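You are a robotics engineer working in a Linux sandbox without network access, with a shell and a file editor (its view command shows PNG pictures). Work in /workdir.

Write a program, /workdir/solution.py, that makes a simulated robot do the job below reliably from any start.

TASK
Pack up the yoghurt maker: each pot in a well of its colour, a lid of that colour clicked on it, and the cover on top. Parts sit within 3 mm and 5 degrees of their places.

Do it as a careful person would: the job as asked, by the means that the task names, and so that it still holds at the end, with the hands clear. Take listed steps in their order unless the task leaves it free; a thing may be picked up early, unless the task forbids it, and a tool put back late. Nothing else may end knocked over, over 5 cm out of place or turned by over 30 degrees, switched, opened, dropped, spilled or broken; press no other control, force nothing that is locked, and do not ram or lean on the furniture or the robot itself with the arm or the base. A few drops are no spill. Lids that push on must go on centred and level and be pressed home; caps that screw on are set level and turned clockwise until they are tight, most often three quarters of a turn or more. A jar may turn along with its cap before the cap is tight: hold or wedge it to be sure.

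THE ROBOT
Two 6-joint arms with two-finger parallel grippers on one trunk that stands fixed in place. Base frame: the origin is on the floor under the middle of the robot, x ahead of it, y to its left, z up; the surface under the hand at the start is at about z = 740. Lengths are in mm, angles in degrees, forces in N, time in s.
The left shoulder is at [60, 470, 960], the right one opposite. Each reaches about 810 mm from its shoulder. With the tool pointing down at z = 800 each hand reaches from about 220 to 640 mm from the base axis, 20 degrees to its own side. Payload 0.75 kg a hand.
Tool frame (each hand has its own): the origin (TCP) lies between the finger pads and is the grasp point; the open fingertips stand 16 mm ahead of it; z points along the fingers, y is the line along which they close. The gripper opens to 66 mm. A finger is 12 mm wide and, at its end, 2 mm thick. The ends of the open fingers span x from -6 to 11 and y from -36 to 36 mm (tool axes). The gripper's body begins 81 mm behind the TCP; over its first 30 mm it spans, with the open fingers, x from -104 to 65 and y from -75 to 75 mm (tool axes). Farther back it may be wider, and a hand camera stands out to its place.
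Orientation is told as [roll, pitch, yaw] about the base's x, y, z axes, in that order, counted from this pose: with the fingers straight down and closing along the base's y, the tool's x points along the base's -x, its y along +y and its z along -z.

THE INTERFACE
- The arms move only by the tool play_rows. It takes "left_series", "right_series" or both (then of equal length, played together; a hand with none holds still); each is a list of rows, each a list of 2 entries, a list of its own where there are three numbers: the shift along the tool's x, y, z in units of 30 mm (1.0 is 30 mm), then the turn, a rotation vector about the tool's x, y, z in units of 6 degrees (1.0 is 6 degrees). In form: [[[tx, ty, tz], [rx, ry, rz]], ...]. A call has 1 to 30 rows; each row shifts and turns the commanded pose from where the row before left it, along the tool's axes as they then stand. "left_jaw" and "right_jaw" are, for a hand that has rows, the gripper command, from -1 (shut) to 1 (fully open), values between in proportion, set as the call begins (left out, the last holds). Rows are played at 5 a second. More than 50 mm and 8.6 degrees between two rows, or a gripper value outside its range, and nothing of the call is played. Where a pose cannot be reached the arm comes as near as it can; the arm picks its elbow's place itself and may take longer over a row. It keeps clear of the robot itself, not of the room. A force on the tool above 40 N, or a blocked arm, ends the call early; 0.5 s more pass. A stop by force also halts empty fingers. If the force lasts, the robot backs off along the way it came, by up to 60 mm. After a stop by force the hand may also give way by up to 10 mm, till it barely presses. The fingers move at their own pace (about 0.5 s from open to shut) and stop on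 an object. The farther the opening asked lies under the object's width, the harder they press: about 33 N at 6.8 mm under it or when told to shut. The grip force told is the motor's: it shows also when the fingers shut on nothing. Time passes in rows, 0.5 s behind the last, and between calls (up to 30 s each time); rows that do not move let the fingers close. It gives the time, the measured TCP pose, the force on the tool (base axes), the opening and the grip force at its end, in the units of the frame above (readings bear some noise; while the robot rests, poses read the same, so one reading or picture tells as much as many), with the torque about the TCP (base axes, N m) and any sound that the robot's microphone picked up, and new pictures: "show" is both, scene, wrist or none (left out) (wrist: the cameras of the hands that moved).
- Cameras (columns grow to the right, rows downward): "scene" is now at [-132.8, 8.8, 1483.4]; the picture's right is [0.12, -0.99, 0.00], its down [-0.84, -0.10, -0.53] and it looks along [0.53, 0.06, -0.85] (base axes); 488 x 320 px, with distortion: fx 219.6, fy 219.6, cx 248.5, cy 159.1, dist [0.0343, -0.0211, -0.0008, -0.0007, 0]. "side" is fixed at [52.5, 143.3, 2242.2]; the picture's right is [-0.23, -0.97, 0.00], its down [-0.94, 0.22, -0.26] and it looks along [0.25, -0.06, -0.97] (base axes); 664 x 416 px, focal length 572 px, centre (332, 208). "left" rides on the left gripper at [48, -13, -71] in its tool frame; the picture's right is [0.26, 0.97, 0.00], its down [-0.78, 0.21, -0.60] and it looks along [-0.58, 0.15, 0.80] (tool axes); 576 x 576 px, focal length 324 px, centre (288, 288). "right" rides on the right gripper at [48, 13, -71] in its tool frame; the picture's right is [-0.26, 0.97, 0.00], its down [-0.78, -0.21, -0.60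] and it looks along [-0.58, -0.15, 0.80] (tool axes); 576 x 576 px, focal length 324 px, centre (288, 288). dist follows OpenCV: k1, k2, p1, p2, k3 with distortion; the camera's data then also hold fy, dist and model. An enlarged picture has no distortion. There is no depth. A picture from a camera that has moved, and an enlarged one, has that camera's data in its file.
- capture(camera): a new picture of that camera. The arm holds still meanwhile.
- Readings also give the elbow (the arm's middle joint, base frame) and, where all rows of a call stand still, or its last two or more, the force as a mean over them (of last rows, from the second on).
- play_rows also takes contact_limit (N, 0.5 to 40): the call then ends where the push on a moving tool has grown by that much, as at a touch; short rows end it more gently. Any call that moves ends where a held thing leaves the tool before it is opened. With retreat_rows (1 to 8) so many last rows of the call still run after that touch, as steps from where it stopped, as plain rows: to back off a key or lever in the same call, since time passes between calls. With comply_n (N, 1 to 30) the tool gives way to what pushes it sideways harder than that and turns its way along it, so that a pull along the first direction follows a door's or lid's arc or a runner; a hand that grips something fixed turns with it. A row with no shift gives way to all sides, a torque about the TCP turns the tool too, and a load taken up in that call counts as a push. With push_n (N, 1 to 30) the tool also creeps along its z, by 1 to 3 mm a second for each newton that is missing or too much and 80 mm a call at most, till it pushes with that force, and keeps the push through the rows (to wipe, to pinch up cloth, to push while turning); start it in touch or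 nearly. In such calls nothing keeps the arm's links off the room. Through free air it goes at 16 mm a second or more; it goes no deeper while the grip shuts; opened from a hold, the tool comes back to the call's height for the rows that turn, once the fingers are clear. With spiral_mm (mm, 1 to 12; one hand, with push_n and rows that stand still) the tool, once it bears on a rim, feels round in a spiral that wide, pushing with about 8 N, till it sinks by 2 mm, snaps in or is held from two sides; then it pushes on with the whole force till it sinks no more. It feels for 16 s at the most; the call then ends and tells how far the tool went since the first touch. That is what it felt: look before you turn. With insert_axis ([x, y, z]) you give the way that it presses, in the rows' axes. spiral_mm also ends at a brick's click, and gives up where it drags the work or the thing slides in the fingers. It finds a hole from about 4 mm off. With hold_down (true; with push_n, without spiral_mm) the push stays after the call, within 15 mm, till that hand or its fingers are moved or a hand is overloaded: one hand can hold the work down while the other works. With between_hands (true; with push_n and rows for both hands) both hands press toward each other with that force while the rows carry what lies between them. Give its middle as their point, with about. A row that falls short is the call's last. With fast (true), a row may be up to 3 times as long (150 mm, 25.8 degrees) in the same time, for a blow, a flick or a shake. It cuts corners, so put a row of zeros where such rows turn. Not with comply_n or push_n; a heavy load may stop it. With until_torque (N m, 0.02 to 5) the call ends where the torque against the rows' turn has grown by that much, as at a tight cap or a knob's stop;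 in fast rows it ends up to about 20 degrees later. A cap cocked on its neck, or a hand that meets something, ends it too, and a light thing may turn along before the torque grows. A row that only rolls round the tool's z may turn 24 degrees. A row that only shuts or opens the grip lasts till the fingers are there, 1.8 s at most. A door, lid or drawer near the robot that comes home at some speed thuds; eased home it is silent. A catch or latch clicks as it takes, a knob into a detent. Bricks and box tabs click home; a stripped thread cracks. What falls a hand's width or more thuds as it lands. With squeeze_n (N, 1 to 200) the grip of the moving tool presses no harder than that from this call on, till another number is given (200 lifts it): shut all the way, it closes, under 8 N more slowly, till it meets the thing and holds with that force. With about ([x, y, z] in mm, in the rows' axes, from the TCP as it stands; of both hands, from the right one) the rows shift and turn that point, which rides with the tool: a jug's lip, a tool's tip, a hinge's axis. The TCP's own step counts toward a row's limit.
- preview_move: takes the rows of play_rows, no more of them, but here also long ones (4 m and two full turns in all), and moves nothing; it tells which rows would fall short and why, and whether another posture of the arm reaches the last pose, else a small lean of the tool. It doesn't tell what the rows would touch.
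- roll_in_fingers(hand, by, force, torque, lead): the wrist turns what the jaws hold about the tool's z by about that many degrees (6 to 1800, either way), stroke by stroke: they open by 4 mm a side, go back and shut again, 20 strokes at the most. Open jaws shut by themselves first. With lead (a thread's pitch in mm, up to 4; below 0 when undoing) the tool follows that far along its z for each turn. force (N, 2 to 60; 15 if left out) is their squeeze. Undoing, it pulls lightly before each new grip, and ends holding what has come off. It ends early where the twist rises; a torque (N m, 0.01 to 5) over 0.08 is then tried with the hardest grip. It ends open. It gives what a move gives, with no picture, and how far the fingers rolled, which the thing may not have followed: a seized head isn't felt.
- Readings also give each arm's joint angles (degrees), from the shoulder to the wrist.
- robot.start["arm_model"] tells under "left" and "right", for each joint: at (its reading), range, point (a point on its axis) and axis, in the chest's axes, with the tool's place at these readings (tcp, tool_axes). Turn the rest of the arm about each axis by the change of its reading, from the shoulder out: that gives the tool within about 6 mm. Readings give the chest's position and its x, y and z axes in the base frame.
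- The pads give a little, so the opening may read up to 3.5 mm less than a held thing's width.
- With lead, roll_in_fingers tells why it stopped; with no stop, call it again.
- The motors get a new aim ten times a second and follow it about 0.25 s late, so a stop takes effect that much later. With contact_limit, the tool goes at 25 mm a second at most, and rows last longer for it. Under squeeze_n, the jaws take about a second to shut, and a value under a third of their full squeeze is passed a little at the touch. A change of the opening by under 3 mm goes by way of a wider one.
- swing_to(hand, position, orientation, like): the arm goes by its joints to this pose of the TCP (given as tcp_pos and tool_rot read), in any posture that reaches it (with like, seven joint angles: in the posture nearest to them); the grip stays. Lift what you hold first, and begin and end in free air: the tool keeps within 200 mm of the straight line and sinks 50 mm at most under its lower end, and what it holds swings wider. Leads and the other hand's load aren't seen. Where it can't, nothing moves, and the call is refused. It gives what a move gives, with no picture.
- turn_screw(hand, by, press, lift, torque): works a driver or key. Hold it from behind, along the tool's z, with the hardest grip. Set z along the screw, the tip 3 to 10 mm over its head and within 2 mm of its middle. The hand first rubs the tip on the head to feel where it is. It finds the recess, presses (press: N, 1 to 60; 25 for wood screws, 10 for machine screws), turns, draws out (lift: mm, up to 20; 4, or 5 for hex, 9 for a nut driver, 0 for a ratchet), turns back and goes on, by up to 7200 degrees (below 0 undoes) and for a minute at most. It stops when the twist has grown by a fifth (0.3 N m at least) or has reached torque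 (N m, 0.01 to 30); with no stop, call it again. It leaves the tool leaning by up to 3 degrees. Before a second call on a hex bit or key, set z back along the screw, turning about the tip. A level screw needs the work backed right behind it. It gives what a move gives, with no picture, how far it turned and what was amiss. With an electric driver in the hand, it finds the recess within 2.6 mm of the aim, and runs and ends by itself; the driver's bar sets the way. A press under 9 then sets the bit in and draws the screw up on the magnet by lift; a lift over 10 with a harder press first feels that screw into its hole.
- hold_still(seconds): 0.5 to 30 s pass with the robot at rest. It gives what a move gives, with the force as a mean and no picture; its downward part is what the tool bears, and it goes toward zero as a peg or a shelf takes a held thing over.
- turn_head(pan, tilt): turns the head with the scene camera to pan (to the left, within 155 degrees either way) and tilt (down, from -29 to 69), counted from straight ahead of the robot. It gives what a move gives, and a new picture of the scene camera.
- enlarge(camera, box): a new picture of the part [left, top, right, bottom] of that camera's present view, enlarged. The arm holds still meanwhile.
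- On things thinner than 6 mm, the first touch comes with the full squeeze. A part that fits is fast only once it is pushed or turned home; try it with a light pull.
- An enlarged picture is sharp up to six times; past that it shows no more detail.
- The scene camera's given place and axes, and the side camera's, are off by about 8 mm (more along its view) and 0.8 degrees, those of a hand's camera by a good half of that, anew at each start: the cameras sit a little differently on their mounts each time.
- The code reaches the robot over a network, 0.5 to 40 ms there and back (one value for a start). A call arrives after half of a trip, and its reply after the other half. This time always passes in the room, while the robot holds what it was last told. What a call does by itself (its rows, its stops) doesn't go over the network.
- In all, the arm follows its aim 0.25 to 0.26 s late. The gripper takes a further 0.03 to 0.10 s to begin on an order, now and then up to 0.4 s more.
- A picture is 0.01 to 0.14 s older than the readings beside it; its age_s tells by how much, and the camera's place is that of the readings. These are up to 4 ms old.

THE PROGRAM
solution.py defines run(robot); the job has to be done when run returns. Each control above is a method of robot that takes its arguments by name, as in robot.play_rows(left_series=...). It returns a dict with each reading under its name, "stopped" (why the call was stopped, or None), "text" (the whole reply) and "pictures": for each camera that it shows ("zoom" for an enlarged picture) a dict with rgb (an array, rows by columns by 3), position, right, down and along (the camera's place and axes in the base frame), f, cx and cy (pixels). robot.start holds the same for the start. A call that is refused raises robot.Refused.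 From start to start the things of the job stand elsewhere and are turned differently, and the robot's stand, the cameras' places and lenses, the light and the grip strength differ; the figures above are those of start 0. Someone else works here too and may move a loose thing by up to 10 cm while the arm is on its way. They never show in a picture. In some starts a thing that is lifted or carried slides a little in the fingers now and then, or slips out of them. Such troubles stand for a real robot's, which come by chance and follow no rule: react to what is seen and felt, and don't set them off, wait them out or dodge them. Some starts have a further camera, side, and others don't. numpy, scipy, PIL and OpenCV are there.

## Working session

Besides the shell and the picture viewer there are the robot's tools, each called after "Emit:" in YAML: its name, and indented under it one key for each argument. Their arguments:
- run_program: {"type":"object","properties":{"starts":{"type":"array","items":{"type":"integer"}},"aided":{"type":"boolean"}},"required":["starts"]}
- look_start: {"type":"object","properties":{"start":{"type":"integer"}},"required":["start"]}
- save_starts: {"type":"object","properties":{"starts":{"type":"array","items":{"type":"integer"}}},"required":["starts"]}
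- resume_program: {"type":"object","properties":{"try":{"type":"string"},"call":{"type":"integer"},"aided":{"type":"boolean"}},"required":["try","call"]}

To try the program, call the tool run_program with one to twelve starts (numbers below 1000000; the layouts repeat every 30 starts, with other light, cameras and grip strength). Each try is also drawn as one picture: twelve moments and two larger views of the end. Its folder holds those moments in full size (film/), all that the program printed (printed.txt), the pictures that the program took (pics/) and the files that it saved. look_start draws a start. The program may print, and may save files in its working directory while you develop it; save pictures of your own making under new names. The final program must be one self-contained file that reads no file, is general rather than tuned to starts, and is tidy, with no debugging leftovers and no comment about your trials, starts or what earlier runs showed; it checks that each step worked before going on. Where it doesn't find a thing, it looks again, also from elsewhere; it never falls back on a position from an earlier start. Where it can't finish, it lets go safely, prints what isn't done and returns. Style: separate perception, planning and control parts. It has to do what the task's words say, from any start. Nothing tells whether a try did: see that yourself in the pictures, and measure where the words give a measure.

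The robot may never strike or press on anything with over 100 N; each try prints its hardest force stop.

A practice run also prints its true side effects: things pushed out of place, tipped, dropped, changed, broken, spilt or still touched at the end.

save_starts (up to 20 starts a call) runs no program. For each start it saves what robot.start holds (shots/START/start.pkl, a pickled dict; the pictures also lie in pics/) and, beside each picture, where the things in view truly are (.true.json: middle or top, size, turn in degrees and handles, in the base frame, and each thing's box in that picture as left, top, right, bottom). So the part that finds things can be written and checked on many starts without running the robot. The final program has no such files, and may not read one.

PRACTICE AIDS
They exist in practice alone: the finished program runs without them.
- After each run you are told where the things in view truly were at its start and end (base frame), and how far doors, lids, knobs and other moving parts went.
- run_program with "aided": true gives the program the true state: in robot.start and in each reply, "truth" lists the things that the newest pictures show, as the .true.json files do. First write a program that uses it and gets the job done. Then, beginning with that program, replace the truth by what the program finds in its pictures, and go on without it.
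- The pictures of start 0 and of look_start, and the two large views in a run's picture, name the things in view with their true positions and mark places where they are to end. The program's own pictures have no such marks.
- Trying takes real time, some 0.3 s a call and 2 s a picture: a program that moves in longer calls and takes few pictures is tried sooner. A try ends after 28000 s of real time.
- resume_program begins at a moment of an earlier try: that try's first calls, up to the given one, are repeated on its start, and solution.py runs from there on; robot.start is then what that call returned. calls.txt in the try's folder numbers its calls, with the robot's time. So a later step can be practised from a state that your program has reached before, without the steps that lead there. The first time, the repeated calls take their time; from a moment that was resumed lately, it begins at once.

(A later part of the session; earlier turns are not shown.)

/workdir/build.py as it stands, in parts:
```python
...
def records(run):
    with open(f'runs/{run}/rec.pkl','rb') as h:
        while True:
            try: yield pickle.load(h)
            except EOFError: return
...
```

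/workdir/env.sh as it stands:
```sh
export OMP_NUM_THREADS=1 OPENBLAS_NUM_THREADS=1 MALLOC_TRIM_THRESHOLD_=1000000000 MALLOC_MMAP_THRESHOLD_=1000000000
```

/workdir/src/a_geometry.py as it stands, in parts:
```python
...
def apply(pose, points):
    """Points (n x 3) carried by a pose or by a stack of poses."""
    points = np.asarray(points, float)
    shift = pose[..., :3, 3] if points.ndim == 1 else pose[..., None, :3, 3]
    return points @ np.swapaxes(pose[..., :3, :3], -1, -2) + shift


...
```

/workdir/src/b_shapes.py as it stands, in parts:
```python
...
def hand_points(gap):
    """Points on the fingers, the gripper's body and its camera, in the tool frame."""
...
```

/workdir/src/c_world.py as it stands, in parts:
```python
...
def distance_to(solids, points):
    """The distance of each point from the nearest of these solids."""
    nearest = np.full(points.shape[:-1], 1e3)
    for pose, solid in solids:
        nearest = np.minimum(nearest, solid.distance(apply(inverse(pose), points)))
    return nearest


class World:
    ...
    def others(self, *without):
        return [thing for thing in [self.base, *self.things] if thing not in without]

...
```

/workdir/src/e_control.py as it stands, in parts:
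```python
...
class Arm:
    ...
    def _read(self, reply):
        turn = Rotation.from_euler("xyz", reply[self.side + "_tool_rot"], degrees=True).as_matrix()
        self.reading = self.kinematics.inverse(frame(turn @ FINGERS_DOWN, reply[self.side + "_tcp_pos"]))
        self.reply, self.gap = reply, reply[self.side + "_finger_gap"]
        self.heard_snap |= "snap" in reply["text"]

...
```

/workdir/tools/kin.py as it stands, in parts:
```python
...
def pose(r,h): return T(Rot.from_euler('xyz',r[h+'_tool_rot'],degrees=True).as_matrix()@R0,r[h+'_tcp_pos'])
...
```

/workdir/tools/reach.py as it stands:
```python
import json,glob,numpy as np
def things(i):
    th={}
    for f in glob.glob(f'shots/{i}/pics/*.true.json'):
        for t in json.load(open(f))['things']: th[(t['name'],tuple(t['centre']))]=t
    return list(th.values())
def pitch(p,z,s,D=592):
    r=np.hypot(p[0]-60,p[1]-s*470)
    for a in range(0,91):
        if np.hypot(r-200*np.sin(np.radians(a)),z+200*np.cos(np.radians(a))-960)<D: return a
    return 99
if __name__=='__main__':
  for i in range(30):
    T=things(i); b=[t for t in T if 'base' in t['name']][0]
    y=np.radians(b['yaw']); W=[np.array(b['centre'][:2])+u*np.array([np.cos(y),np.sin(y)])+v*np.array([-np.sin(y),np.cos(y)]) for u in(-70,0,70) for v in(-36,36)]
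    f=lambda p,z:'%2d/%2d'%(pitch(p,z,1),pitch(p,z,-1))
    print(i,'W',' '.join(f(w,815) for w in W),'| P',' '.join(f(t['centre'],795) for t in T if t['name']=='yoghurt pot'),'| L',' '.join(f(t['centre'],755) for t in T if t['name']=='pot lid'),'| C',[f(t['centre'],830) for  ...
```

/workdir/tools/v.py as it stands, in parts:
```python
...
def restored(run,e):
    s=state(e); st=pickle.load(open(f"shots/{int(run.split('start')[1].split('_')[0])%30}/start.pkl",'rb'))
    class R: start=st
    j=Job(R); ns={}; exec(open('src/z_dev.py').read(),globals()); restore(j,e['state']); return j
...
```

```bash
cd /workdir && cat src/g_handle* src/h_job* src/i_run.txt src/z_dev*
```

```text
# ======================================================================================
# Control: taking parts and setting them down
# ======================================================================================

CLICK_FORCES = (14, 26)
SEATING_TRIES = 3
# The cover's way in: its lean toward one corner, that corner's distance inside the rim's, and its height.
COVER_STEPS = ((2.2, 4, 13), (2.2, 4, 3), (2.2, -4, 3), (1, -4, 3), (0, -3, 2), (0, 0, -1))


class Handler:
    """The skills of the hands. Each checks its outcome and raises Setback if that is wrong."""

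    def __init__(self, world, planner, watcher):
        self.world, self.planner, self.watcher = world, planner, watcher

    def take(self, arm, thing, grip):
        """Picks a thing up, unless a closer look calls for another plan; tells whether it did."""
        gap, rise = GRASP_GAP[thing.kind], CLEAR_OF[thing.kind]
        self.watcher.park(but=arm)
        arm.travel(flight(arm, self.planner.lookout(arm, withdrawn(thing.pose @ grip, rise))))
        for close in (False, True):
            planned = thing.pose
            if thing not in self.watcher.look(arm, thing) and (thing.lost or not close):
                thing.lose()
                raise Setback(f"the {thing} is not where it was")
            grip = regripped(thing, planned, grip)
            tool = thing.pose @ grip
            if (norm(thing.pose[:3, 3] - planned[:3, 3]) > 30 or angle_between(thing.pose[:3, 2], planned[:3, 2]) > 15
                    or self.planner.strain(arm, thing, thing.pose, grip[None], gap)[0] >= IMPOSSIBLE):
                return False
            if not close:
                arm.set_jaw(gap)
                arm.glide(withdrawn(tool, rise), CARRYING)
        arm.settle(withdrawn(tool, rise), 4)
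        arm.glide(tool)
        arm.settle(tool, 4)
        arm.set_jaw(0)
        LOG("  gap", arm.gap, arm.miss(tool), thing.pose[:3, 3], tilt_of(thing.pose))
        if not arm.holds(thing):
            raise Setback(f"the fingers missed the {thing}")
        arm.load, arm.grip, thing.held = thing, inverse(squared(thing.kind, inverse(arm.tool) @ thing.pose)), True
        return True

    def approach(self, arm, goal, heights, seating=True):
        """Carries the load to above its place and lowers it by stages, looking in between.

        goal() tells where the load belongs by the latest look; that pose is given back.
        """
        load, turned = arm.load, self.planner.setting_down(arm, goal())
        if turned is None:
            raise Setback(f"there is no way to set the {load} down there")
        arm.travel(self.planner.carriage(arm, shifted(turned @ arm.grip, heights[0] * UP)))
        for height in heights[1:]:
            self.watcher.look(arm, *[self.world.base] * seating)
            turned = nearest_turn(load.kind, goal(), load.pose)
            tool = shifted(turned @ arm.grip, height * UP)
            if seating and not arm.load_seen:
                raise Setback(f"the {load} is not where the hand took it")
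            if seating and (self.world.base.lost or norm(arm.miss(tool)[:2]) > 35):
                raise Setback("the base is not where it was")
            arm.glide(tool)
        _n = CALLS()  # LOG
        arm.settle(tool)
        LOG("  settled", CALLS() - _n, arm.miss(tool))
        return turned

    def let_go(self, arm):
        """Opens the fingers, draws back and looks; tells whether it saw what was left."""
        thing, above = arm.load, withdrawn(arm.tool, CLEAR_OF[arm.load.kind])
        self.world.place(thing, arm.tool @ inverse(arm.grip), 3)
        arm.set_jaw(RELEASE_GAP[thing.kind])
        arm.load, thing.held = None, False
        arm.glide(above)
        arm.set_jaw(OPEN_GAP)
        arm.glide(self.planner.lookout(arm, above), CARRYING)
        return thing in self.watcher.look(arm, thing)

    def put_down(self, arm, spot):
        goal = self.approach(arm, lambda: spot, (22, 8), seating=False)
        arm.glide(goal @ arm.grip, CREEPING, free=False)
        arm.press(4)
        self.let_go(arm)

    def set_aside(self, arm):
        """Puts the load on a free spot; failing that, lowers it where it is."""
        load = arm.load
        load.pose = arm.tool @ inverse(arm.grip)
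        for rotation in (np.eye(3), load.pose[:3, :3] @ rot(2, -heading_of(load.pose[:3, 0]))):
            for spot in self.planner.spots(load, load.pose):
                goal = resting(load.kind, rotation @ spot[:3, :3], spot[:3, 3])
                if self.planner.setting_down(arm, goal) is not None:
                    return self.put_down(arm, goal)
        drop = (load.points[:, 2] - self.world.relief(load.points, 0, load)).min()
        arm.glide(shifted(arm.tool, -drop * UP), free=False)
        return self.let_go(arm)

    def pack(self, arm, well):
        """Seats the load in the base, trying again where it catches."""
        thing = arm.load
        seat = {"pot": self.seat_pot, "lid": self.seat_lid, "cover": self.seat_cover}[thing.kind]
        if not any(seat(arm, well) for _ in range(SEATING_TRIES)):
            raise Setback(f"the {thing} does not go into its place")
        thing.packed = True
        seen = self.let_go(arm) or thing.clicked or self.watcher.inspect(thing)
        LOG("  left", pose_to_twist(inverse(self.world.seat(thing.kind, well)) @ thing.pose), seen and self.world.sits(thing, well))
        if not (seen and self.world.sits(thing, well)):
            thing.lose()
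            raise Setback(f"the {thing} does not sit in its place")

    def seat_pot(self, arm, well):
        depth = RING_Z - WELL_FLOOR_Z
        tool = self.approach(arm, lambda: self.world.seat("pot", well), (depth + 34, depth + 14, depth + 5)) @ arm.grip
        arm.glide(shifted(tool, (depth - 10) * UP), CREEPING, free=False)
        LOG("  enter", arm.miss(tool))
        if arm.miss(tool)[2] > depth - 5:
            arm.press(4)
        if arm.miss(tool)[2] > depth - 5:
            return False
        arm.glide(shifted(tool, -UP), 6, free=False)
        if arm.miss(tool)[2] > 3:
            arm.press(6)
        LOG("  floor", arm.miss(tool))
        return arm.miss(tool)[2] < 6

    def seat_lid(self, arm, well):
        tool = self.approach(arm, lambda: self.world.mouth(well), (40, 22, 14)) @ arm.grip
        arm.heard_snap = False
        arm.glide(shifted(tool, 2 * UP), CREEPING, free=False)
        LOG("  enter", arm.miss(tool))
        for force in CLICK_FORCES:
            if arm.miss(tool)[2] > 7:
                arm.press(4)
            if arm.miss(tool)[2] > 7:
                return False
            try:
                arm.press(force)
            except Setback:
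                if not arm.heard_snap:
                    raise
            LOG("  pressed", force, arm.miss(tool), arm.heard_snap)
            if arm.heard_snap:
                return True
        return arm.miss(tool)[2] < 0.5

    def seat_cover(self, arm, _):
        """Dips one corner inside the rim, slides it into the rim's corner, and lets the cover down level."""
        goal = self.approach(arm, lambda: self.world.seat("cover"), (70, 40, 20))
        corner = COVER_SIZE * [0.5, 0.5, 0]
        for lean, inside, height in COVER_STEPS:
            pose = swung(goal @ frame(position=[-inside, -inside, height]), rot(0, -lean) @ rot(1, lean), corner)
            arm.glide(pose @ arm.grip, CREEPING, free=height > 10)
            if height > 10:
                arm.settle(pose @ arm.grip, 3)
        arm.press(6)
        LOG("  cover", pose_to_twist(inverse(goal) @ arm.tool @ inverse(arm.grip)))
        return arm.miss(goal @ arm.grip)[2] < 2.5

    def take_stock(self, arm):
        """After a setback: notes a load that is gone, and takes an empty hand out of the way."""
        load = arm.load
        if load and arm.gap > 4:
            return
        if load:
            place = (arm.tool @ inverse(arm.grip))[:3, 3]
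            load.pose = frame(position=[*place[:2], self.world.relief(place, 0, load)])
            load.lose()
            arm.load = None
        if arm.gap < 4:
            arm.travel(flight(arm, shifted(arm.tool, 30 * UP)))
        arm.set_jaw(OPEN_GAP)
        if arm.tool[2, 3] < SAFE_Z:
            arm.glide(withdrawn(arm.tool, 45))


# ======================================================================================
# The job
# ======================================================================================

MOST_STEPS, MOST_SETBACKS_IN_A_ROW = 70, 8


class Job:
    """Pots first, then lids, then the cover; after a setback it takes stock and goes on."""

    def __init__(self, robot):
        self.arms = [Arm(robot, side) for side in ("left", "right")]
        self.world = World()
        self.planner = Planner(self.world, self.arms)
        self.watcher = Watcher(robot, self.world, self.planner, self.arms)
        self.handler = Handler(self.world, self.planner, self.watcher)
        self.upset = False
        self.not_found = 0

    def tidy(self):
        """Leaves both hands empty and free to move."""
        for arm in self.arms:
            if self.upset:
                self.handler.take_stock(arm)
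            if arm.load:
                self.handler.set_aside(arm)
        self.upset = False

    def step(self):
        """Does the next thing toward the goal."""
        world, watcher = self.world, self.watcher
        self.tidy()
        if watcher.scene_mount is None:
            watcher.begin()
            LOG(len(world.things), "things")
        if world.lacking > self.not_found:
            watcher.search()
        self.not_found = world.lacking
        if world.stage() == "cover":
            watcher.inspect(*(thing for thing in world.things if thing.clicked))
        move = self.planner.next_move()
        if move.cost >= IMPOSSIBLE:
            self.not_found = 0
            for thing in world.things:
                if thing.kind == world.stage() and not thing.packed:
                    thing.lose()
            raise Setback(f"no {world.stage()} is in sight and in reach")
        LOG("MOVE", move.arm.side, str(move.thing), move.well, move.spot is not None and (move.spot[:3, 3], tilt_of(move.spot)), move.cost, np.degrees(np.arctan2(-move.grip[2, 0], -move.grip[2, 2])))
        if self.handler.take(move.arm, move.thing, move.grip):
            if move.spot is None:
                self.handler.pack(move.arm, move.well)
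            else:
                self.handler.put_down(move.arm, move.spot)

    def attempt(self, action):
        """Tells whether an action went through."""
        try:
            action()
            return True
        except Exception as setback:
            print(f"Setback: {setback}.")
            LOG("SETBACK", setback if isinstance(setback, Setback) else _tb.format_exc())
            self.upset = True
            return False

    def progress(self):
        return sum(thing.packed for thing in self.world.things)

    def work(self):
        setbacks = best = 0
        for _ in range(MOST_STEPS):
            setbacks += not self.attempt(self.step)
            if self.progress() > best:
                setbacks, best = 0, self.progress()
            if setbacks >= MOST_SETBACKS_IN_A_ROW or not self.undone():
                break
        for action in (self.tidy, self.watcher.park):
            any(self.attempt(action) for _ in range(3))
        LOG("END", self.undone())

    def undone(self):
        """What is still to do, in words."""
        if self.world.base is None:
            return ["everything, as the base was not found"]
        return [kind if well is None else f"{COLOURS[WELL_COLOURS[well]]} {kind}"
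                for kind in SEAT_Z for well in self.world.open_wells(kind)]


def run(robot):
    job = Job(robot)
    job.work()
    undone = job.undone()
    print(f"Not done: {', '.join(undone)}." if undone else "The yoghurt maker is packed.")
import pickle as _pk, time as _time, base64 as _b64, traceback as _tb
np.set_printoptions(precision=2, suppress=True, linewidth=220)
_N = [0]; _LOGF = []; _REC = []
def CALLS(): return _N[0]
def LOG(*a):
    def f(x):
        if isinstance(x, (float, np.floating)): return '%.2f' % x
        if isinstance(x, tuple): return '(' + ' '.join(f(y) for y in x) + ')'
        return str(x)
    with open('log.txt', 'a') as h: h.write('%3d ' % _N[0] + ' '.join(f(x) for x in a) + '\n')
class _Spy:
    def __init__(s, r): s._r = r; s.start = r.start; s.Refused = r.Refused
    def __getattr__(s, k):
        fn = getattr(s._r, k)
        def call(**kw):
            _N[0] += 1; r = fn(**kw)
            e = {a: b for a, b in r.items() if a != 'pictures'}; e['n'] = _N[0]; e['call'] = k; e['kw'] = kw; e['pictures'] = {}
            for c, p in r.get('pictures', {}).items():
                e['pictures'][c] = {**p, 'rgb': cv2.imencode('.jpg', p['rgb'][..., ::-1], [cv2.IMWRITE_JPEG_QUALITY, 97, cv2.IMWRITE_JPEG_SAMPLING_FACTOR, cv2.IMWRITE_JPEG_SAMPLING_FACTOR_444])[1]}
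            if _JOB: e['state'] = dump(_JOB[0])
            with open('rec.pkl', 'ab') as h: _pk.dump(e, h)
            return r
        return call
_JOB = []
def dump(j):
    w = j.world
    return _pk.dumps(dict(base=w.base and vars(w.base), things=[vars(t) for t in w.things], boards=[(p, tuple(b)) for p, b in w.boards], table=w.table, scene=j.watcher.scene_mount,
        arms=[dict(command=a.command, way=a.way, offsets=a.offsets, mount=a.mount, grip=a.grip, load=None if a.load is None else w.things.index(a.load), reading=a.reading, gap=a.gap) for a in j.arms]))
def restore(j, d):
    d = _pk.loads(d); w = j.world; T = lambda t: Thing(**{k: v for k, v in t.items() if k in Thing.__dataclass_fields__}); w.base = d['base'] and T(d['base']); w.things = [T(t) for t in d['things']]; w.boards = [(p, Box(*b)) for p, b in d['boards']]; w.table = d['table']; j.watcher.scene_mount = d['scene']
    for a, e in zip(j.arms, d['arms']):
        vars(a).update(e); a.load = None if e['load'] is None else w.things[e['load']]
def make_job(robot):
    robot = _Spy(robot)
    if RESUME:
        n, start, state = _pk.loads(_b64.b64decode(RESUME)); _N[0] = n; robot.start = start
        start.setdefault('text', '')
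        for p in start['pictures'].values(): p['rgb'] = np.zeros((2, 2, 3))
    j = Job(robot); _JOB.append(j)
    if RESUME: restore(j, state)
    return j
```

```bash
cd /workdir && . ./env.sh && cat build.py full.py sc1.py S L tools/ed.py tools/r.py tools/v.py tools/c.py && ls runs | tail -20
```

```text
"""build.py [exp file] [try call]: dev build; build.py final: the program alone"""
import sys,glob,re,pickle,base64
src=''.join(open(f).read() for f in sorted(glob.glob('src/[a-h]_*.py')))
def records(run):
    with open(f'runs/{run}/rec.pkl','rb') as h:
        while True:
            try: yield pickle.load(h)
            except EOFError: return
if __name__=='__main__':
    a=sys.argv[1:]; res=''
    if a==['final']:
        out=''.join(l for l in src.splitlines(True) if 'LOG' not in l)+open('src/i_run.txt').read()
        compile(out,'solution.py','exec'); assert not re.search(r'_time|_tb|CALLS',out); open('solution.py','w').write(out); print(len(out.splitlines()),'lines'); sys.exit()
    if len(a)>1:
        n=int(a[2]); st=pickle.load(open(f"shots/{int(a[1].split('start')[1].split('_')[0])%30}/start.pkl",'rb'))
        for p in st['pictures'].values(): p['rgb']=None
        state=[e for e in records(a[1]) if e['n']==n+1][0]['state']; res=base64.b64encode(pickle.dumps((n,st,state))).decode()
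    open('solution.py','w').write(src+open('src/z_dev.py').read()+f'RESUME={res!r}\n'+open(a[0]).read())
    compile(open('solution.py').read(),'solution.py','exec')
def run(robot):
    global MOST_SETBACKS_IN_A_ROW
    MOST_SETBACKS_IN_A_ROW = 4
    j=make_job(robot)
    try: j.work()
    except Exception: LOG(_tb.format_exc()); print('CRASH')
def reorient(j,t,rotation):
    """stages a test: puts a thing down in another attitude"""
    w,P,H=j.world,j.planner,j.handler
    for _ in range(4):
        goals=[resting(t.kind,rot(2,yaw)@rotation,s[:3,3]) for s in islice(P.spots(t,w.seat(t.kind,1)),4) for yaw in range(0,360,45)]
        m=cheapest(P.transfer(t,t.pose,g,False)._replace(spot=g) for g in goals); LOG('STAGE',str(t),m.cost,m.spot is not None and m.spot[:3,3])
        if m.cost>=IMPOSSIBLE: return False
        if H.take(m.arm,t,m.grip): H.put_down(m.arm,m.spot); LOG('STAGED',t.middle,tilt_of(t.pose)); return True
def views(j,t):
    for v in CLOSE_VIEWS+((170,0,0),(170,-30,0),(200,20,0)): j.watcher.look_at(t.middle,*v,t)
def run(robot):
    j=make_job(robot); w=j.world
    try:
        j.watcher.begin()
        near=lambda kind:sorted((t for t in w.things if t.kind==kind),key=lambda t:norm(t.middle-j.arms[0].kinematics.shoulder-[300,-150,0]))
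        p=near('pot')[0]; j.attempt(lambda:reorient(j,p,rot(1,90))); j.tidy(); views(j,p)
        for l in near('lid')[:2]:
            j.attempt(lambda:reorient(j,l,rot(1,90))); j.tidy()
            j.attempt(lambda:reorient(j,l,rot(1,180))); j.tidy(); views(j,l)
    except Exception: LOG(_tb.format_exc()); print('CRASH')
#!/bin/bash
cd /workdir; python tools/s.py "$@"
#!/bin/bash
# L [glob]: the log of the newest run
cat $( (ls -d /workdir/runs/*${1}*; [ -n "$1" ] && ls -d /workdir/runs/${1} 2>/dev/null) | tail -1)/log.txt | cut -c1-${2:-200}
def sub(f,a,b):
    f='src/'+f+'.py'; s=open(f).read(); assert s.count(a)==1,(f,a,s.count(a)); open(f,'w').write(s.replace(a,b))
def between(f,a,z,b):
    f='src/'+f+'.py'; s=open(f).read(); assert s.count(a)==1,(f,a,s.count(a)); i=s.index(a); k=s.index(z,i+1) if z else len(s); open(f,'w').write(s[:i]+b+s[k:])
"""r.py glob a b: readings of calls a..b"""
import sys,glob,numpy as np
sys.path[:0]=['.']
from build import records
run=(glob.glob('runs/'+sys.argv[1]) or sorted(glob.glob(f'runs/*{sys.argv[1]}*')))[-1][5:]
a,b=int(sys.argv[2]),int(sys.argv[3])
for e in records(run):
    if a<=e['n']<=b:
        kw=e['kw']; s='left' if 'left_series' in kw else 'right' if 'right_series' in kw else None
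        if s: print(e['n'],s[0],len(kw[s+'_series']),{k:v for k,v in kw.items() if 'series' not in k},e['time_s'],e[s+'_tcp_pos'],e[s+'_tool_rot'],'F',e[s+'_wrist_force'],'gap',e[s+'_finger_gap'],e[s+'_finger_force'],e['stopped'] or '',[l for l in e['text'].split('\n') if 'heard' in l] or '')
        else: print(e['n'],e['call'],kw)
"""v.py glob n1 n2 ...: pictures of these calls with the map (state after) drawn in"""
exec(open('tools/load.py').read())
def restored(run,e):
    s=state(e); st=pickle.load(open(f"shots/{int(run.split('start')[1].split('_')[0])%30}/start.pkl",'rb'))
    class R: start=st
    j=Job(R); ns={}; exec(open('src/z_dev.py').read(),globals()); restore(j,e['state']); return j
def scene(run,R,n,after=1):
    j=restored(run,R[n+after] if n+after in R else R[n]); e=R[n]; c=list(e['pictures'])[0]
    arm=j.arms[(c if c!='zoom' else e['kw']['camera'])=='right']
    if e['call']=='play_rows': arm._read(e)
    return j,arm,View(pic_of(e),arm.tool@arm.mount)
if __name__=='__main__' and sys.argv[0].endswith('v.py'):
    run=last_run(sys.argv[1]); R={e['n']:e for e in records(run)}; ims=[]
    for n in map(int,sys.argv[2:]):
        j,arm,v=scene(run,R,n); im=show(v)
        for t in [j.world.base,*j.world.things]:
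            if apply(inverse(v.pose),t.pose[:3,3])[2]>30: draw(im,v,t.kind,t.colour,t.pose,(0,0,255) if t.lost else (0,255,0))
        cv2.putText(im,str(n),(5,20),0,.7,(255,255,0),2); ims.append(im)
    while len(ims)%3 and len(ims)>3: ims.append(ims[0]*0)
    cv2.imwrite('views/a.png',np.vstack([np.hstack(ims[i:i+3]) for i in range(0,len(ims),3)]))
"""c.py glob:n:kind ...: crops round the thing of that kind nearest to the camera (map after the call), above the plain crop"""
exec(open('tools/v.py').read().split("if __name__")[0])
ims=[]; cache={}
for a in sys.argv[1:]:
    g,n,kind=a.split(':'); run=last_run(g); R=cache.get(run) or cache.setdefault(run,{e['n']:e for e in records(run)}); j,arm,v=scene(run,R,int(n)); im=show(v); plain=im.copy()
    t=min((t for t in j.world.things if t.kind==kind),key=lambda t:norm(t.middle-arm.tool[:3,3])); draw(im,v,kind,t.colour,t.pose)
    c=top_of(kind,t.pose)-10*UP if kind=='cover' else t.middle; p=np.clip(v.pixels(c).astype(int),0,575); r=min(int((42 if kind=='cover' else 58)*324/norm(v.eye-c)),280)
    ims.append(np.vstack([cv2.resize(cv2.copyMakeBorder(x,300,300,300,300,0)[p[1]+300-r:p[1]+300+r,p[0]+300-r:p[0]+300+r],(280,280),interpolation=cv2.INTER_AREA if r>140 else cv2.INTER_LINEAR) for x in (im,plain)][:1+(len(sys.argv)<8)])); cv2.putText(ims[-1],a,(2,14),0,.45,(255,255,0),1)
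ims+=[ims[0]*0]*(-len(ims)%6 if len(ims)>6 else 0)
cv2.imwrite('views/a.png',np.vstack([np.hstack(ims[i:i+6]) for i in range(0,len(ims),6)]))
017_start1
018_start0
018_start2
018_start3
018_start4
018_start5
018_start6
019_start0
020_start0
021_start1
021_start3
021_start4
021_start5
022_start1
022_start11
022_start3
022_start7
022_start8
022_start9
023_start11
```

```bash
cd /workdir && . ./env.sh && cat > /tmp/a.py <<'E'
import pickle,glob
d=glob.glob('runs/023*')[0]
f=glob.glob(d+'/**/rec.pkl',recursive=True)[0]
h=open(f,'rb')
while True:
    try:e=pickle.load(h)
    except EOFError:break
    if e['n'] in (97,98,99) : print(e['n'],e['stopped'],e['text'],'\n')
E
python /tmp/a.py; grep -rh -o "short[^.]*\." runs/*/calls.txt 2>/dev/null | sort | uniq -c | head
```

```text
97 None time_s: 272.7
left_tcp_pos: [313.9, 465.7, 867.1]
left_tool_rot: [22.2, -21.8, -52.3]
left_wrist_force: [0.6, -0.2, 3.1]
left_mean force: [1.01, -0.43, 3.19]
left_torque: [-0.02, 0.11, 0.01]
left_finger_gap: 65.5
left_finger_force: 0.0
left_joint angles: [-1.4, -20.3, 0.0, 158.4, 14.8, 11.7, -63.1]
left_elbow: [12.3, 467.8, 1257.7]
right_tcp_pos: [365.0, -466.8, 1182.0]
right_tool_rot: [1.6, -28.8, -1.2]
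right_wrist_force: [0.9, -0.2, -0.6]
right_mean force: [-0.1, -0.1, -0.32]
right_torque: [0.04, -0.03, 0.02]
right_finger_gap: 66.1
right_finger_force: 0.0
right_joint angles: [-0.1, -25.2, 0.0, 95.7, 1.1, 80.7, 0.7]
right_elbow: [-15.5, -472.1, 1257.5]
left joints allow a turn about the tool's z of: [110.0, -240.0]
chest position: [-0.1, 0.0, 960.0]
chest axes: [[1.0, 0.0, 0.0], [0.0, 1.0, 0.0], [0.0, 0.0, 1.0]]
head pan, tilt: [0.1, 50.0] 

98 None time_s: 278.0
left_tcp_pos: [255.8, 425.5, 807.5]
left_tool_rot: [-11.3, 23.7, 84.8]
left_wrist_force: [-0.2, -0.1, 1.3]
left_torque: [0.11, -0.08, -0.03]
left_finger_gap: 65.5
left_finger_force: 0.1
left_joint angles: [-12.9, -2.1, 0.0, 158.6, 55.6, 31.9, 24.0]
left_elbow: [107.4, 478.8, 1260.4]
left hand out of reach, approached as far as the arm can: row 24 (row 24: the arm would meet the robot's body; short by 3.0 mm and 6.0 degrees)
right_tcp_pos: [365.0, -466.8, 1182.0]
right_tool_rot: [1.6, -28.8, -1.2]
right_wrist_force: [-0.2, 0.5, -1.0]
right_torque: [-0.01, -0.03, 0.0]
right_finger_gap: 66.1
right_finger_force: 0.0
right_joint angles: [-0.1, -25.2, 0.0, 95.7, 1.1, 80.7, 0.7]
right_elbow: [-15.5, -472.1, 1257.5]
left joints allow a turn about the tool's z of: [200.0, -30.0]
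chest position: [-0.1, 0.0, 960.0]
chest axes: [[1.0, 0.0, 0.0], [0.0, 1.0, 0.0], [0.0, 0.0, 1.0]]
head pan, tilt: [0.1, 50.0] 

99 None time_s: 278.7
left_tcp_pos: [255.8, 425.5, 807.5]
left_tool_rot: [-11.3, 23.7, 84.8]
left_wrist_force: [-0.7, -1.1, 1.1]
left_torque: [0.1, -0.09, -0.12]
left_finger_gap: 65.5
left_finger_force: 0.1
left_joint angles: [-12.9, -2.1, 0.0, 158.6, 55.6, 31.9, 24.0]
left_elbow: [107.4, 478.8, 1260.4]
left hand out of reach, approached as far as the arm can: row 1 (row 1: the arm would meet the robot's body; short by 3.0 mm and 6.0 degrees)
right_tcp_pos: [365.0, -466.8, 1182.0]
right_tool_rot: [1.6, -28.8, -1.2]
right_wrist_force: [-0.1, -0.3, 0.6]
right_torque: [0.02, -0.03, 0.02]
right_finger_gap: 66.1
right_finger_force: 0.0
right_joint angles: [-0.1, -25.2, 0.0, 95.7, 1.1, 80.7, 0.7]
right_elbow: [-15.5, -472.1, 1257.5]
left joints allow a turn about the tool's z of: [200.0, -30.0]
chest position: [-0.1, 0.0, 960.0]
chest axes: [[1.0, 0.0, 0.0], [0.0, 1.0, 0.0], [0.0, 0.0, 1.0]]
head pan, tilt: [0.1, 50.0] 
```

```bash
cd /workdir && . ./env.sh && cat > /tmp/a.py <<'E'
import pickle,glob,sys,re,collections
sys.path[:0]=['.']
from build import records
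kinds=collections.Counter()
for d in sorted(glob.glob('runs/0[12]*')):
    if d<'runs/017': continue
    try:
        for e in records(d[5:]):
            for l in e['text'].split('\n'):
                if 'reach' in l or 'short' in l: print(d,e['n'],l[:200])
                k=re.sub(r'[-\d.]+','#',l)[:70]
                kinds[k]+=1
    except Exception as x: print(d,x)
for k,v in kinds.most_common(): print(v,k)
E
python /tmp/a.py; python tools/r.py 023_start11 94 102; ./L 023_start11 | tail -32
```

```text
runs/023_start11 98 left hand out of reach, approached as far as the arm can: row 24 (row 24: the arm would meet the robot's body; short by 3.0 mm and 6.0 degrees)
runs/023_start11 99 left hand out of reach, approached as far as the arm can: row 1 (row 1: the arm would meet the robot's body; short by 3.0 mm and 6.0 degrees)
runs/023_start11 102 left hand out of reach, approached as far as the arm can: row 4 (row 4: joint 6 at its end (1 is at the shoulder); short by 1.0 mm and 5.0 degrees)
runs/023_start11 106 left hand out of reach, approached as far as the arm can: row 7 (row 7: joint 6 at its end (1 is at the shoulder); short by 2.0 mm and 3.0 degrees)
runs/023_start11 109 left hand out of reach, approached as far as the arm can: row 4 (row 4: joint 6 at its end (1 is at the shoulder); short by 2.0 mm and 3.0 degrees)
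8585 time_s: #
8585 left_tcp_pos: [#, #, #]
8585 left_tool_rot: [#, #, #]
8585 left_wrist_force: [#, #, #]
8585 left_torque: [#, #, #]
8585 left_finger_gap: #
8585 left_finger_force: #
8585 left_joint angles: [#, #, #, #, #, #, #]
8585 left_elbow: [#, #, #]
8585 right_tcp_pos: [#, #, #]
8585 right_tool_rot: [#, #, #]
8585 right_wrist_force: [#, #, #]
8585 right_torque: [#, #, #]
8585 right_finger_gap: #
8585 right_finger_force: #
8585 right_joint angles: [#, #, #, #, #, #, #]
8585 right_elbow: [#, #, #]
8585 chest position: [#, #, #]
8585 chest axes: [[#, #, #], [#, #, #], [#, #, #]]
8585 head pan, tilt: [#, #]
6269 left joints allow a turn about the tool's z of: [#, #]
4036 left_mean force: [#, #, #]
4036 right_mean force: [#, #, #]
2250 right joints allow a turn about the tool's z of: [#, #]
745 stops so far: #, the hardest at # N
491 # times; it has an f, cx and cy of its own
72 heard: snap
28 stopped in row # (left hand): the force on the tool passed its limit a
16 stops so far: #
9 stopped in row # (left hand): the arm was blocked (hand on something o
5 left hand out of reach, approached as far as the arm can: row # (row #
4 stopped in row # (left hand): the held thing left the tool; the comman
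1 heard: thud
1 stopped in row # (right hand): the held thing left the tool; the comma
1 heard: thud, thud, thud
1 stopped in row # (left hand): the arm was blocked; the commanded pose 
1 heard: pop
94 l 30 {} 267.6 [323.9, 425.0, 887.3] [-0.1, -18.3, -19.2] F [4.5, -1.6, -0.9] gap 65.5 0.1  
95 l 10 {} 270.1 [314.3, 465.7, 867.5] [22.3, -21.8, -52.3] F [0.7, -0.1, 3.7] gap 65.5 0.1  
96 l 1 {'show': 'wrist'} 270.8 [314.3, 465.7, 867.4] [22.3, -21.8, -52.3] F [0.9, -0.4, 2.3] gap 65.5 0.1  
97 l 4 {'left_jaw': 1.0} 272.7 [313.9, 465.7, 867.1] [22.2, -21.8, -52.3] F [0.6, -0.2, 3.1] gap 65.5 0.0  
98 l 30 {} 278.0 [255.8, 425.5, 807.5] [-11.3, 23.7, 84.8] F [-0.2, -0.1, 1.3] gap 65.5 0.1  
99 l 27 {} 278.7 [255.8, 425.5, 807.5] [-11.3, 23.7, 84.8] F [-0.7, -1.1, 1.1] gap 65.5 0.1  
100 l 1 {'show': 'wrist'} 279.5 [255.7, 425.5, 807.5] [-11.3, 23.7, 84.8] F [0.0, -1.4, 1.5] gap 65.5 0.2  
101 l 30 {} 286.3 [329.2, 448.5, 838.0] [-2.4, -55.1, -42.4] F [-2.2, -1.8, 3.0] gap 65.5 0.0  
102 l 30 {} 287.6 [330.4, 447.8, 843.9] [16.3, -56.0, -66.7] F [-1.3, -2.4, -0.4] gap 65.5 0.1  
 72   look 0.2s 3 red pot [-1.4 -1.2  2. ] tilt 90
 74   look 0.3s 4 red pot [ 3.   1.6 -1.6] tilt 89
 74 STAGE yellow lid 4.18 [354.87 465.13 776.5 ]
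 76   look 0.3s 2 yellow lid [ 0.3 -0.3  0.6]
 79   look 0.3s 2 yellow lid [-0.3 -0.1  0.1]
 81   gap 55.70 [-1.09 -0.78 -0.06] [348.29 414.76 748.71] 0.00
 84   in hand [-0.17 -3.2   0.    0.93 -0.05 -0.93] (0.76 1.00) 55.60
 84   look 0.1s 0
 85   settled 0 [ 0.03  0.36 -0.76]
 93   look 0.2s 1 yellow lid [-0.5 -0.4 -0.6] tilt 89
 93 STAGED [358.75 460.5  776.37] 89.38
 93 STAGE yellow lid 7.73 [360.  460.  762.5]
 96   look 0.4s 4 yellow lid [ 0.8  0.2 -0. ] tilt 91
100   look 0.1s 0 UNSEEN yellow lid
103 SETBACK the left hand is held up
112   look 0.3s 4 yellow lid [ 0.4 -0.8 -0.8] tilt 89
114   look 0.8s 7 yellow lid [-0.2 -0.4 -0.6] tilt 91 red pot [-2.  -7.6  5.2] tilt 91
116   look 0.4s 5 yellow lid [0.2 1.1 0.7] tilt 89
118   look 0.3s 3 yellow lid [ 0.1 -0.7 -0.1] tilt 91
120   look 0.3s 3 yellow lid [-0.  -0.4  1.6] tilt 89
122   look 0.2s 2 yellow lid [ 0.4  0.2 -1.6] tilt 90
122 STAGE blue lid 10.13 [415.13 404.87 776.5 ]
124   look 0.3s 2 blue lid [-0.4  0.8  0.7]
127   look 0.1s 2 blue lid [-0.2 -0.   0.1]
136 SETBACK the left hand is held up
139 STAGE blue lid 1000.00 False
141   look 0.2s 3 blue lid [ 1.4 -0.1  0.2]
143   look 0.7s 7 blue lid [ 0.1 -0.2 -0.3]
145   look 0.4s 4 blue lid [-0.3  0.3  0. ]
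147   look 0.2s 3 blue lid [ 0.5 -0.  -0. ]
149   look 0.4s 4 blue lid [-0.2 -0.2  0.3]
151   look 0.3s 3 blue lid [ 0.2 -0.1 -0.6]
```

```bash
cd /workdir && . ./env.sh && python tools/r.py 023_start11 124 139; cat tools/load.py; cat > /tmp/a.py <<'E'
exec(open('tools/v.py').read().split("if __name__")[0])
run='023_start11'; R={e['n']:e for e in records(run)}
j=restored(run,R[131]); arm=j.arms[0]; arm._read(R[131])
print(arm.kinematics.limits.T, arm.joints, arm.kinematics.hand)
H=hand_points(66); P=apply(arm.tool,H)
for t in j.world.others():
    d=distance_to(t.solids,P)
    if d.min()<40: print(t,d.min(),H[d.argmin()],P[d.argmin()], t.pose[:3,3])
i=np.argsort(P[:,2])[:5]; print(H[i],P[i]); print(arm.tool)
i=np.argsort(P[:,2]+1000*(H[:,2]>-60))[:5]; print(H[i],P[i]); print(j.world.boards)
E
python /tmp/a.py; ls runs/023_start11 runs/023_start11/film
```

```text
124 l 1 {'show': 'wrist'} 375.6 [417.5, 434.3, 847.8] [0.2, 20.5, 110.5] F [1.4, 0.0, 3.6] gap 65.5 0.1  
125 l 4 {'left_jaw': 1.0} 377.3 [417.2, 434.4, 847.6] [0.3, 20.5, 110.5] F [1.2, -0.4, 2.9] gap 65.5 0.1  
126 l 6 {} 379.0 [424.3, 409.8, 789.4] [0.6, 28.7, 110.1] F [1.6, 0.1, 2.8] gap 65.5 0.1  
127 l 1 {'show': 'wrist'} 379.7 [424.2, 409.7, 789.3] [0.6, 28.7, 110.2] F [1.6, -0.3, 2.6] gap 65.5 0.0  
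128 l 5 {} 381.5 [427.0, 409.4, 768.9] [-0.5, 29.2, 109.7] F [-2.9, -1.6, 20.5] gap 65.5 0.0  
129 l 4 {} 382.8 [427.3, 409.6, 768.9] [-0.5, 29.2, 109.7] F [-3.1, -2.3, 18.6] gap 65.5 0.1  
130 l 4 {} 384.1 [427.0, 409.7, 768.6] [-0.5, 29.0, 109.6] F [-2.3, -0.5, 15.8] gap 65.5 0.1  
131 l 4 {} 385.4 [427.2, 409.6, 768.5] [-0.5, 29.0, 109.5] F [-3.8, -1.5, 23.6] gap 65.5 0.0  
132 l 4 {} 386.7 [428.5, 407.5, 768.7] [-0.5, 29.3, 109.8] F [-4.9, -4.4, 31.7] gap 65.5 0.0  
133 l 4 {} 388.1 [428.2, 407.2, 768.1] [-0.4, 29.1, 109.7] F [-2.5, -2.4, 30.0] gap 65.5 0.1  
134 l 4 {} 389.4 [429.3, 407.4, 767.5] [-0.3, 28.9, 110.0] F [-3.4, -1.7, 29.9] gap 65.5 0.0  
135 l 4 {} 390.7 [430.1, 405.8, 767.9] [-0.6, 29.1, 109.6] F [-1.4, -3.3, 31.2] gap 65.5 0.0  
136 l 4 {} 392.0 [429.4, 405.3, 767.9] [-0.4, 29.1, 109.5] F [-3.8, -4.0, 30.2] gap 65.5 0.2  
137 l 4 {'left_jaw': 1.0} 393.4 [429.4, 405.4, 767.7] [-0.4, 29.1, 109.5] F [-0.8, -3.6, 30.2] gap 65.5 0.1  
138 l 7 {} 395.3 [420.8, 403.3, 799.8] [1.9, 28.7, 111.0] F [3.2, 0.4, -4.5] gap 65.5 0.1  
139 r 4 {'right_jaw': 1.0} 396.6 [365.0, -466.8, 1182.0] [1.6, -28.8, -1.2] F [-0.6, 0.6, -0.1] gap 66.1 0.0  
import pickle,glob,sys,time,json
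for f in sorted(glob.glob('src/[a-h]_*.py')): exec(compile(open(f).read(),f,'exec'))
np.set_printoptions(precision=2,suppress=True,linewidth=200)
sys.path[:0]=['tools','.']
from reach import things as truth
def show(view): return np.ascontiguousarray(np.clip(view.image[...,::-1]*200,0,255).astype(np.uint8))
def draw(im,view,kind,colour,pose,c=(0,255,0),k=1):
    M=inverse(view.pose)@pose; m=SHAPES[kind].marks(inverse(M)[:3,3],colour)
    for p in view.project(apply(M,m.point)): cv2.circle(im,tuple(np.clip(np.round(((p+.5)*k-.5)*8),-9e4,9e4).astype(int)),4,c,-1,cv2.LINE_AA,3)
from build import records
def pic_of(e):
    c,p=list(e['pictures'].items())[0]; return {**p,'rgb':cv2.imdecode(p['rgb'],1)[...,::-1].copy()}
def last_run(g=''): return g if glob.glob('runs/'+g) and g else sorted(glob.glob(f'runs/*{g}*'))[-1][5:]
def state(e): return pickle.loads(e['state'])
[[-175. -104.    2. -175. -105. -175.]
 [ 175.   70.  178.  175.  126.  175.]] [ -5.53  25.77 124.36  57.52  35.36  53.56] 199.7502941174305
base 35.41390443763984 [ 7.9  35.8  16.08] [399.77 381.93 761.39] [452.72 224.59 739.3 ]
yellow lid 16.26024700923063 [-70.  32. -81.] [364.42 492.81 805.7 ] [353.3  465.65 775.99]
cover 7.740136950727731 [-70. -32. -81.] [424.89 513.74 807.06] [516.68 607.14 744.93]
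blue lid 0.3226417408495159 [-1.3  33.   16.08] [399.92 390.37 756.79] [426.68 401.07 748.47]
red pot 10.146587293855276 [-104.    0.  -81.] [385.41 531.09 789.16] [383.17 544.16 765.  ]
[[ -1.3   35.8   16.08]
 [ -1.3   33.    16.08]
 [ -1.3  -33.    16.08]
 [ -1.3  -35.8   16.08]
 [  3.3   35.8   16.08]] [[397.27 389.46 756.73]
 [399.92 390.37 756.79]
 [462.27 411.95 758.2 ]
 [464.92 412.87 758.26]
 [398.52 385.69 759.06]]
[[  0.27  -0.94   0.18 428.5 ]
 [ -0.82  -0.33  -0.47 407.7 ]
 [  0.51  -0.02  -0.86 772.01]
 [  0.     0.     0.     1.  ]]
[[-104.   32.  -81.]
 [-104.    0.  -81.]
 [-104.  -32.  -81.]
 [ -70.   32.  -81.]
 [ -70.    0.  -81.]] [[355.18 520.63 788.48]
 [385.41 531.09 789.16]
 [415.65 541.56 789.84]
 [364.42 492.81 805.7 ]
 [394.65 503.27 806.38]]
[(array([[  0.  ,  -1.  ,   0.  , 440.69],
       [  1.  ,   0.  ,   0.  , -63.09],
       [  0.  ,   0.  ,   1.  , 740.  ],
       [  0.  ,   0.  ,   0.  ,   1.  ]]), Box(low=array([-139.14, -144.71,    0.  ]), high=array([139.14, 144.71,   8.  ]))), (array([[  1.  ,  -0.04,   0.  , 445.98],
       [  0.04,   1.  ,   0.  , 506.38],
       [  0.  ,   0.  ,   1.  , 740.  ],
       [  0.  ,   0.  ,   0.  ,   1.  ]]), Box(low=array([-145.31, -139.18,    0.  ]), high=array([145.31, 139.18,   8.  ])))]
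runs/023_start11:
calls.txt
film
film.png
log.txt
pics
printed.txt
rec.pkl
solution.py

runs/023_start11/film:
00_0s.png
01_13s.png
02_33s.png
03_54s.png
04_73s.png
05_120s.png
06_143s.png
07_171s.png
08_230s.png
09_302s.png
10_375s.png
11_428s.png
```

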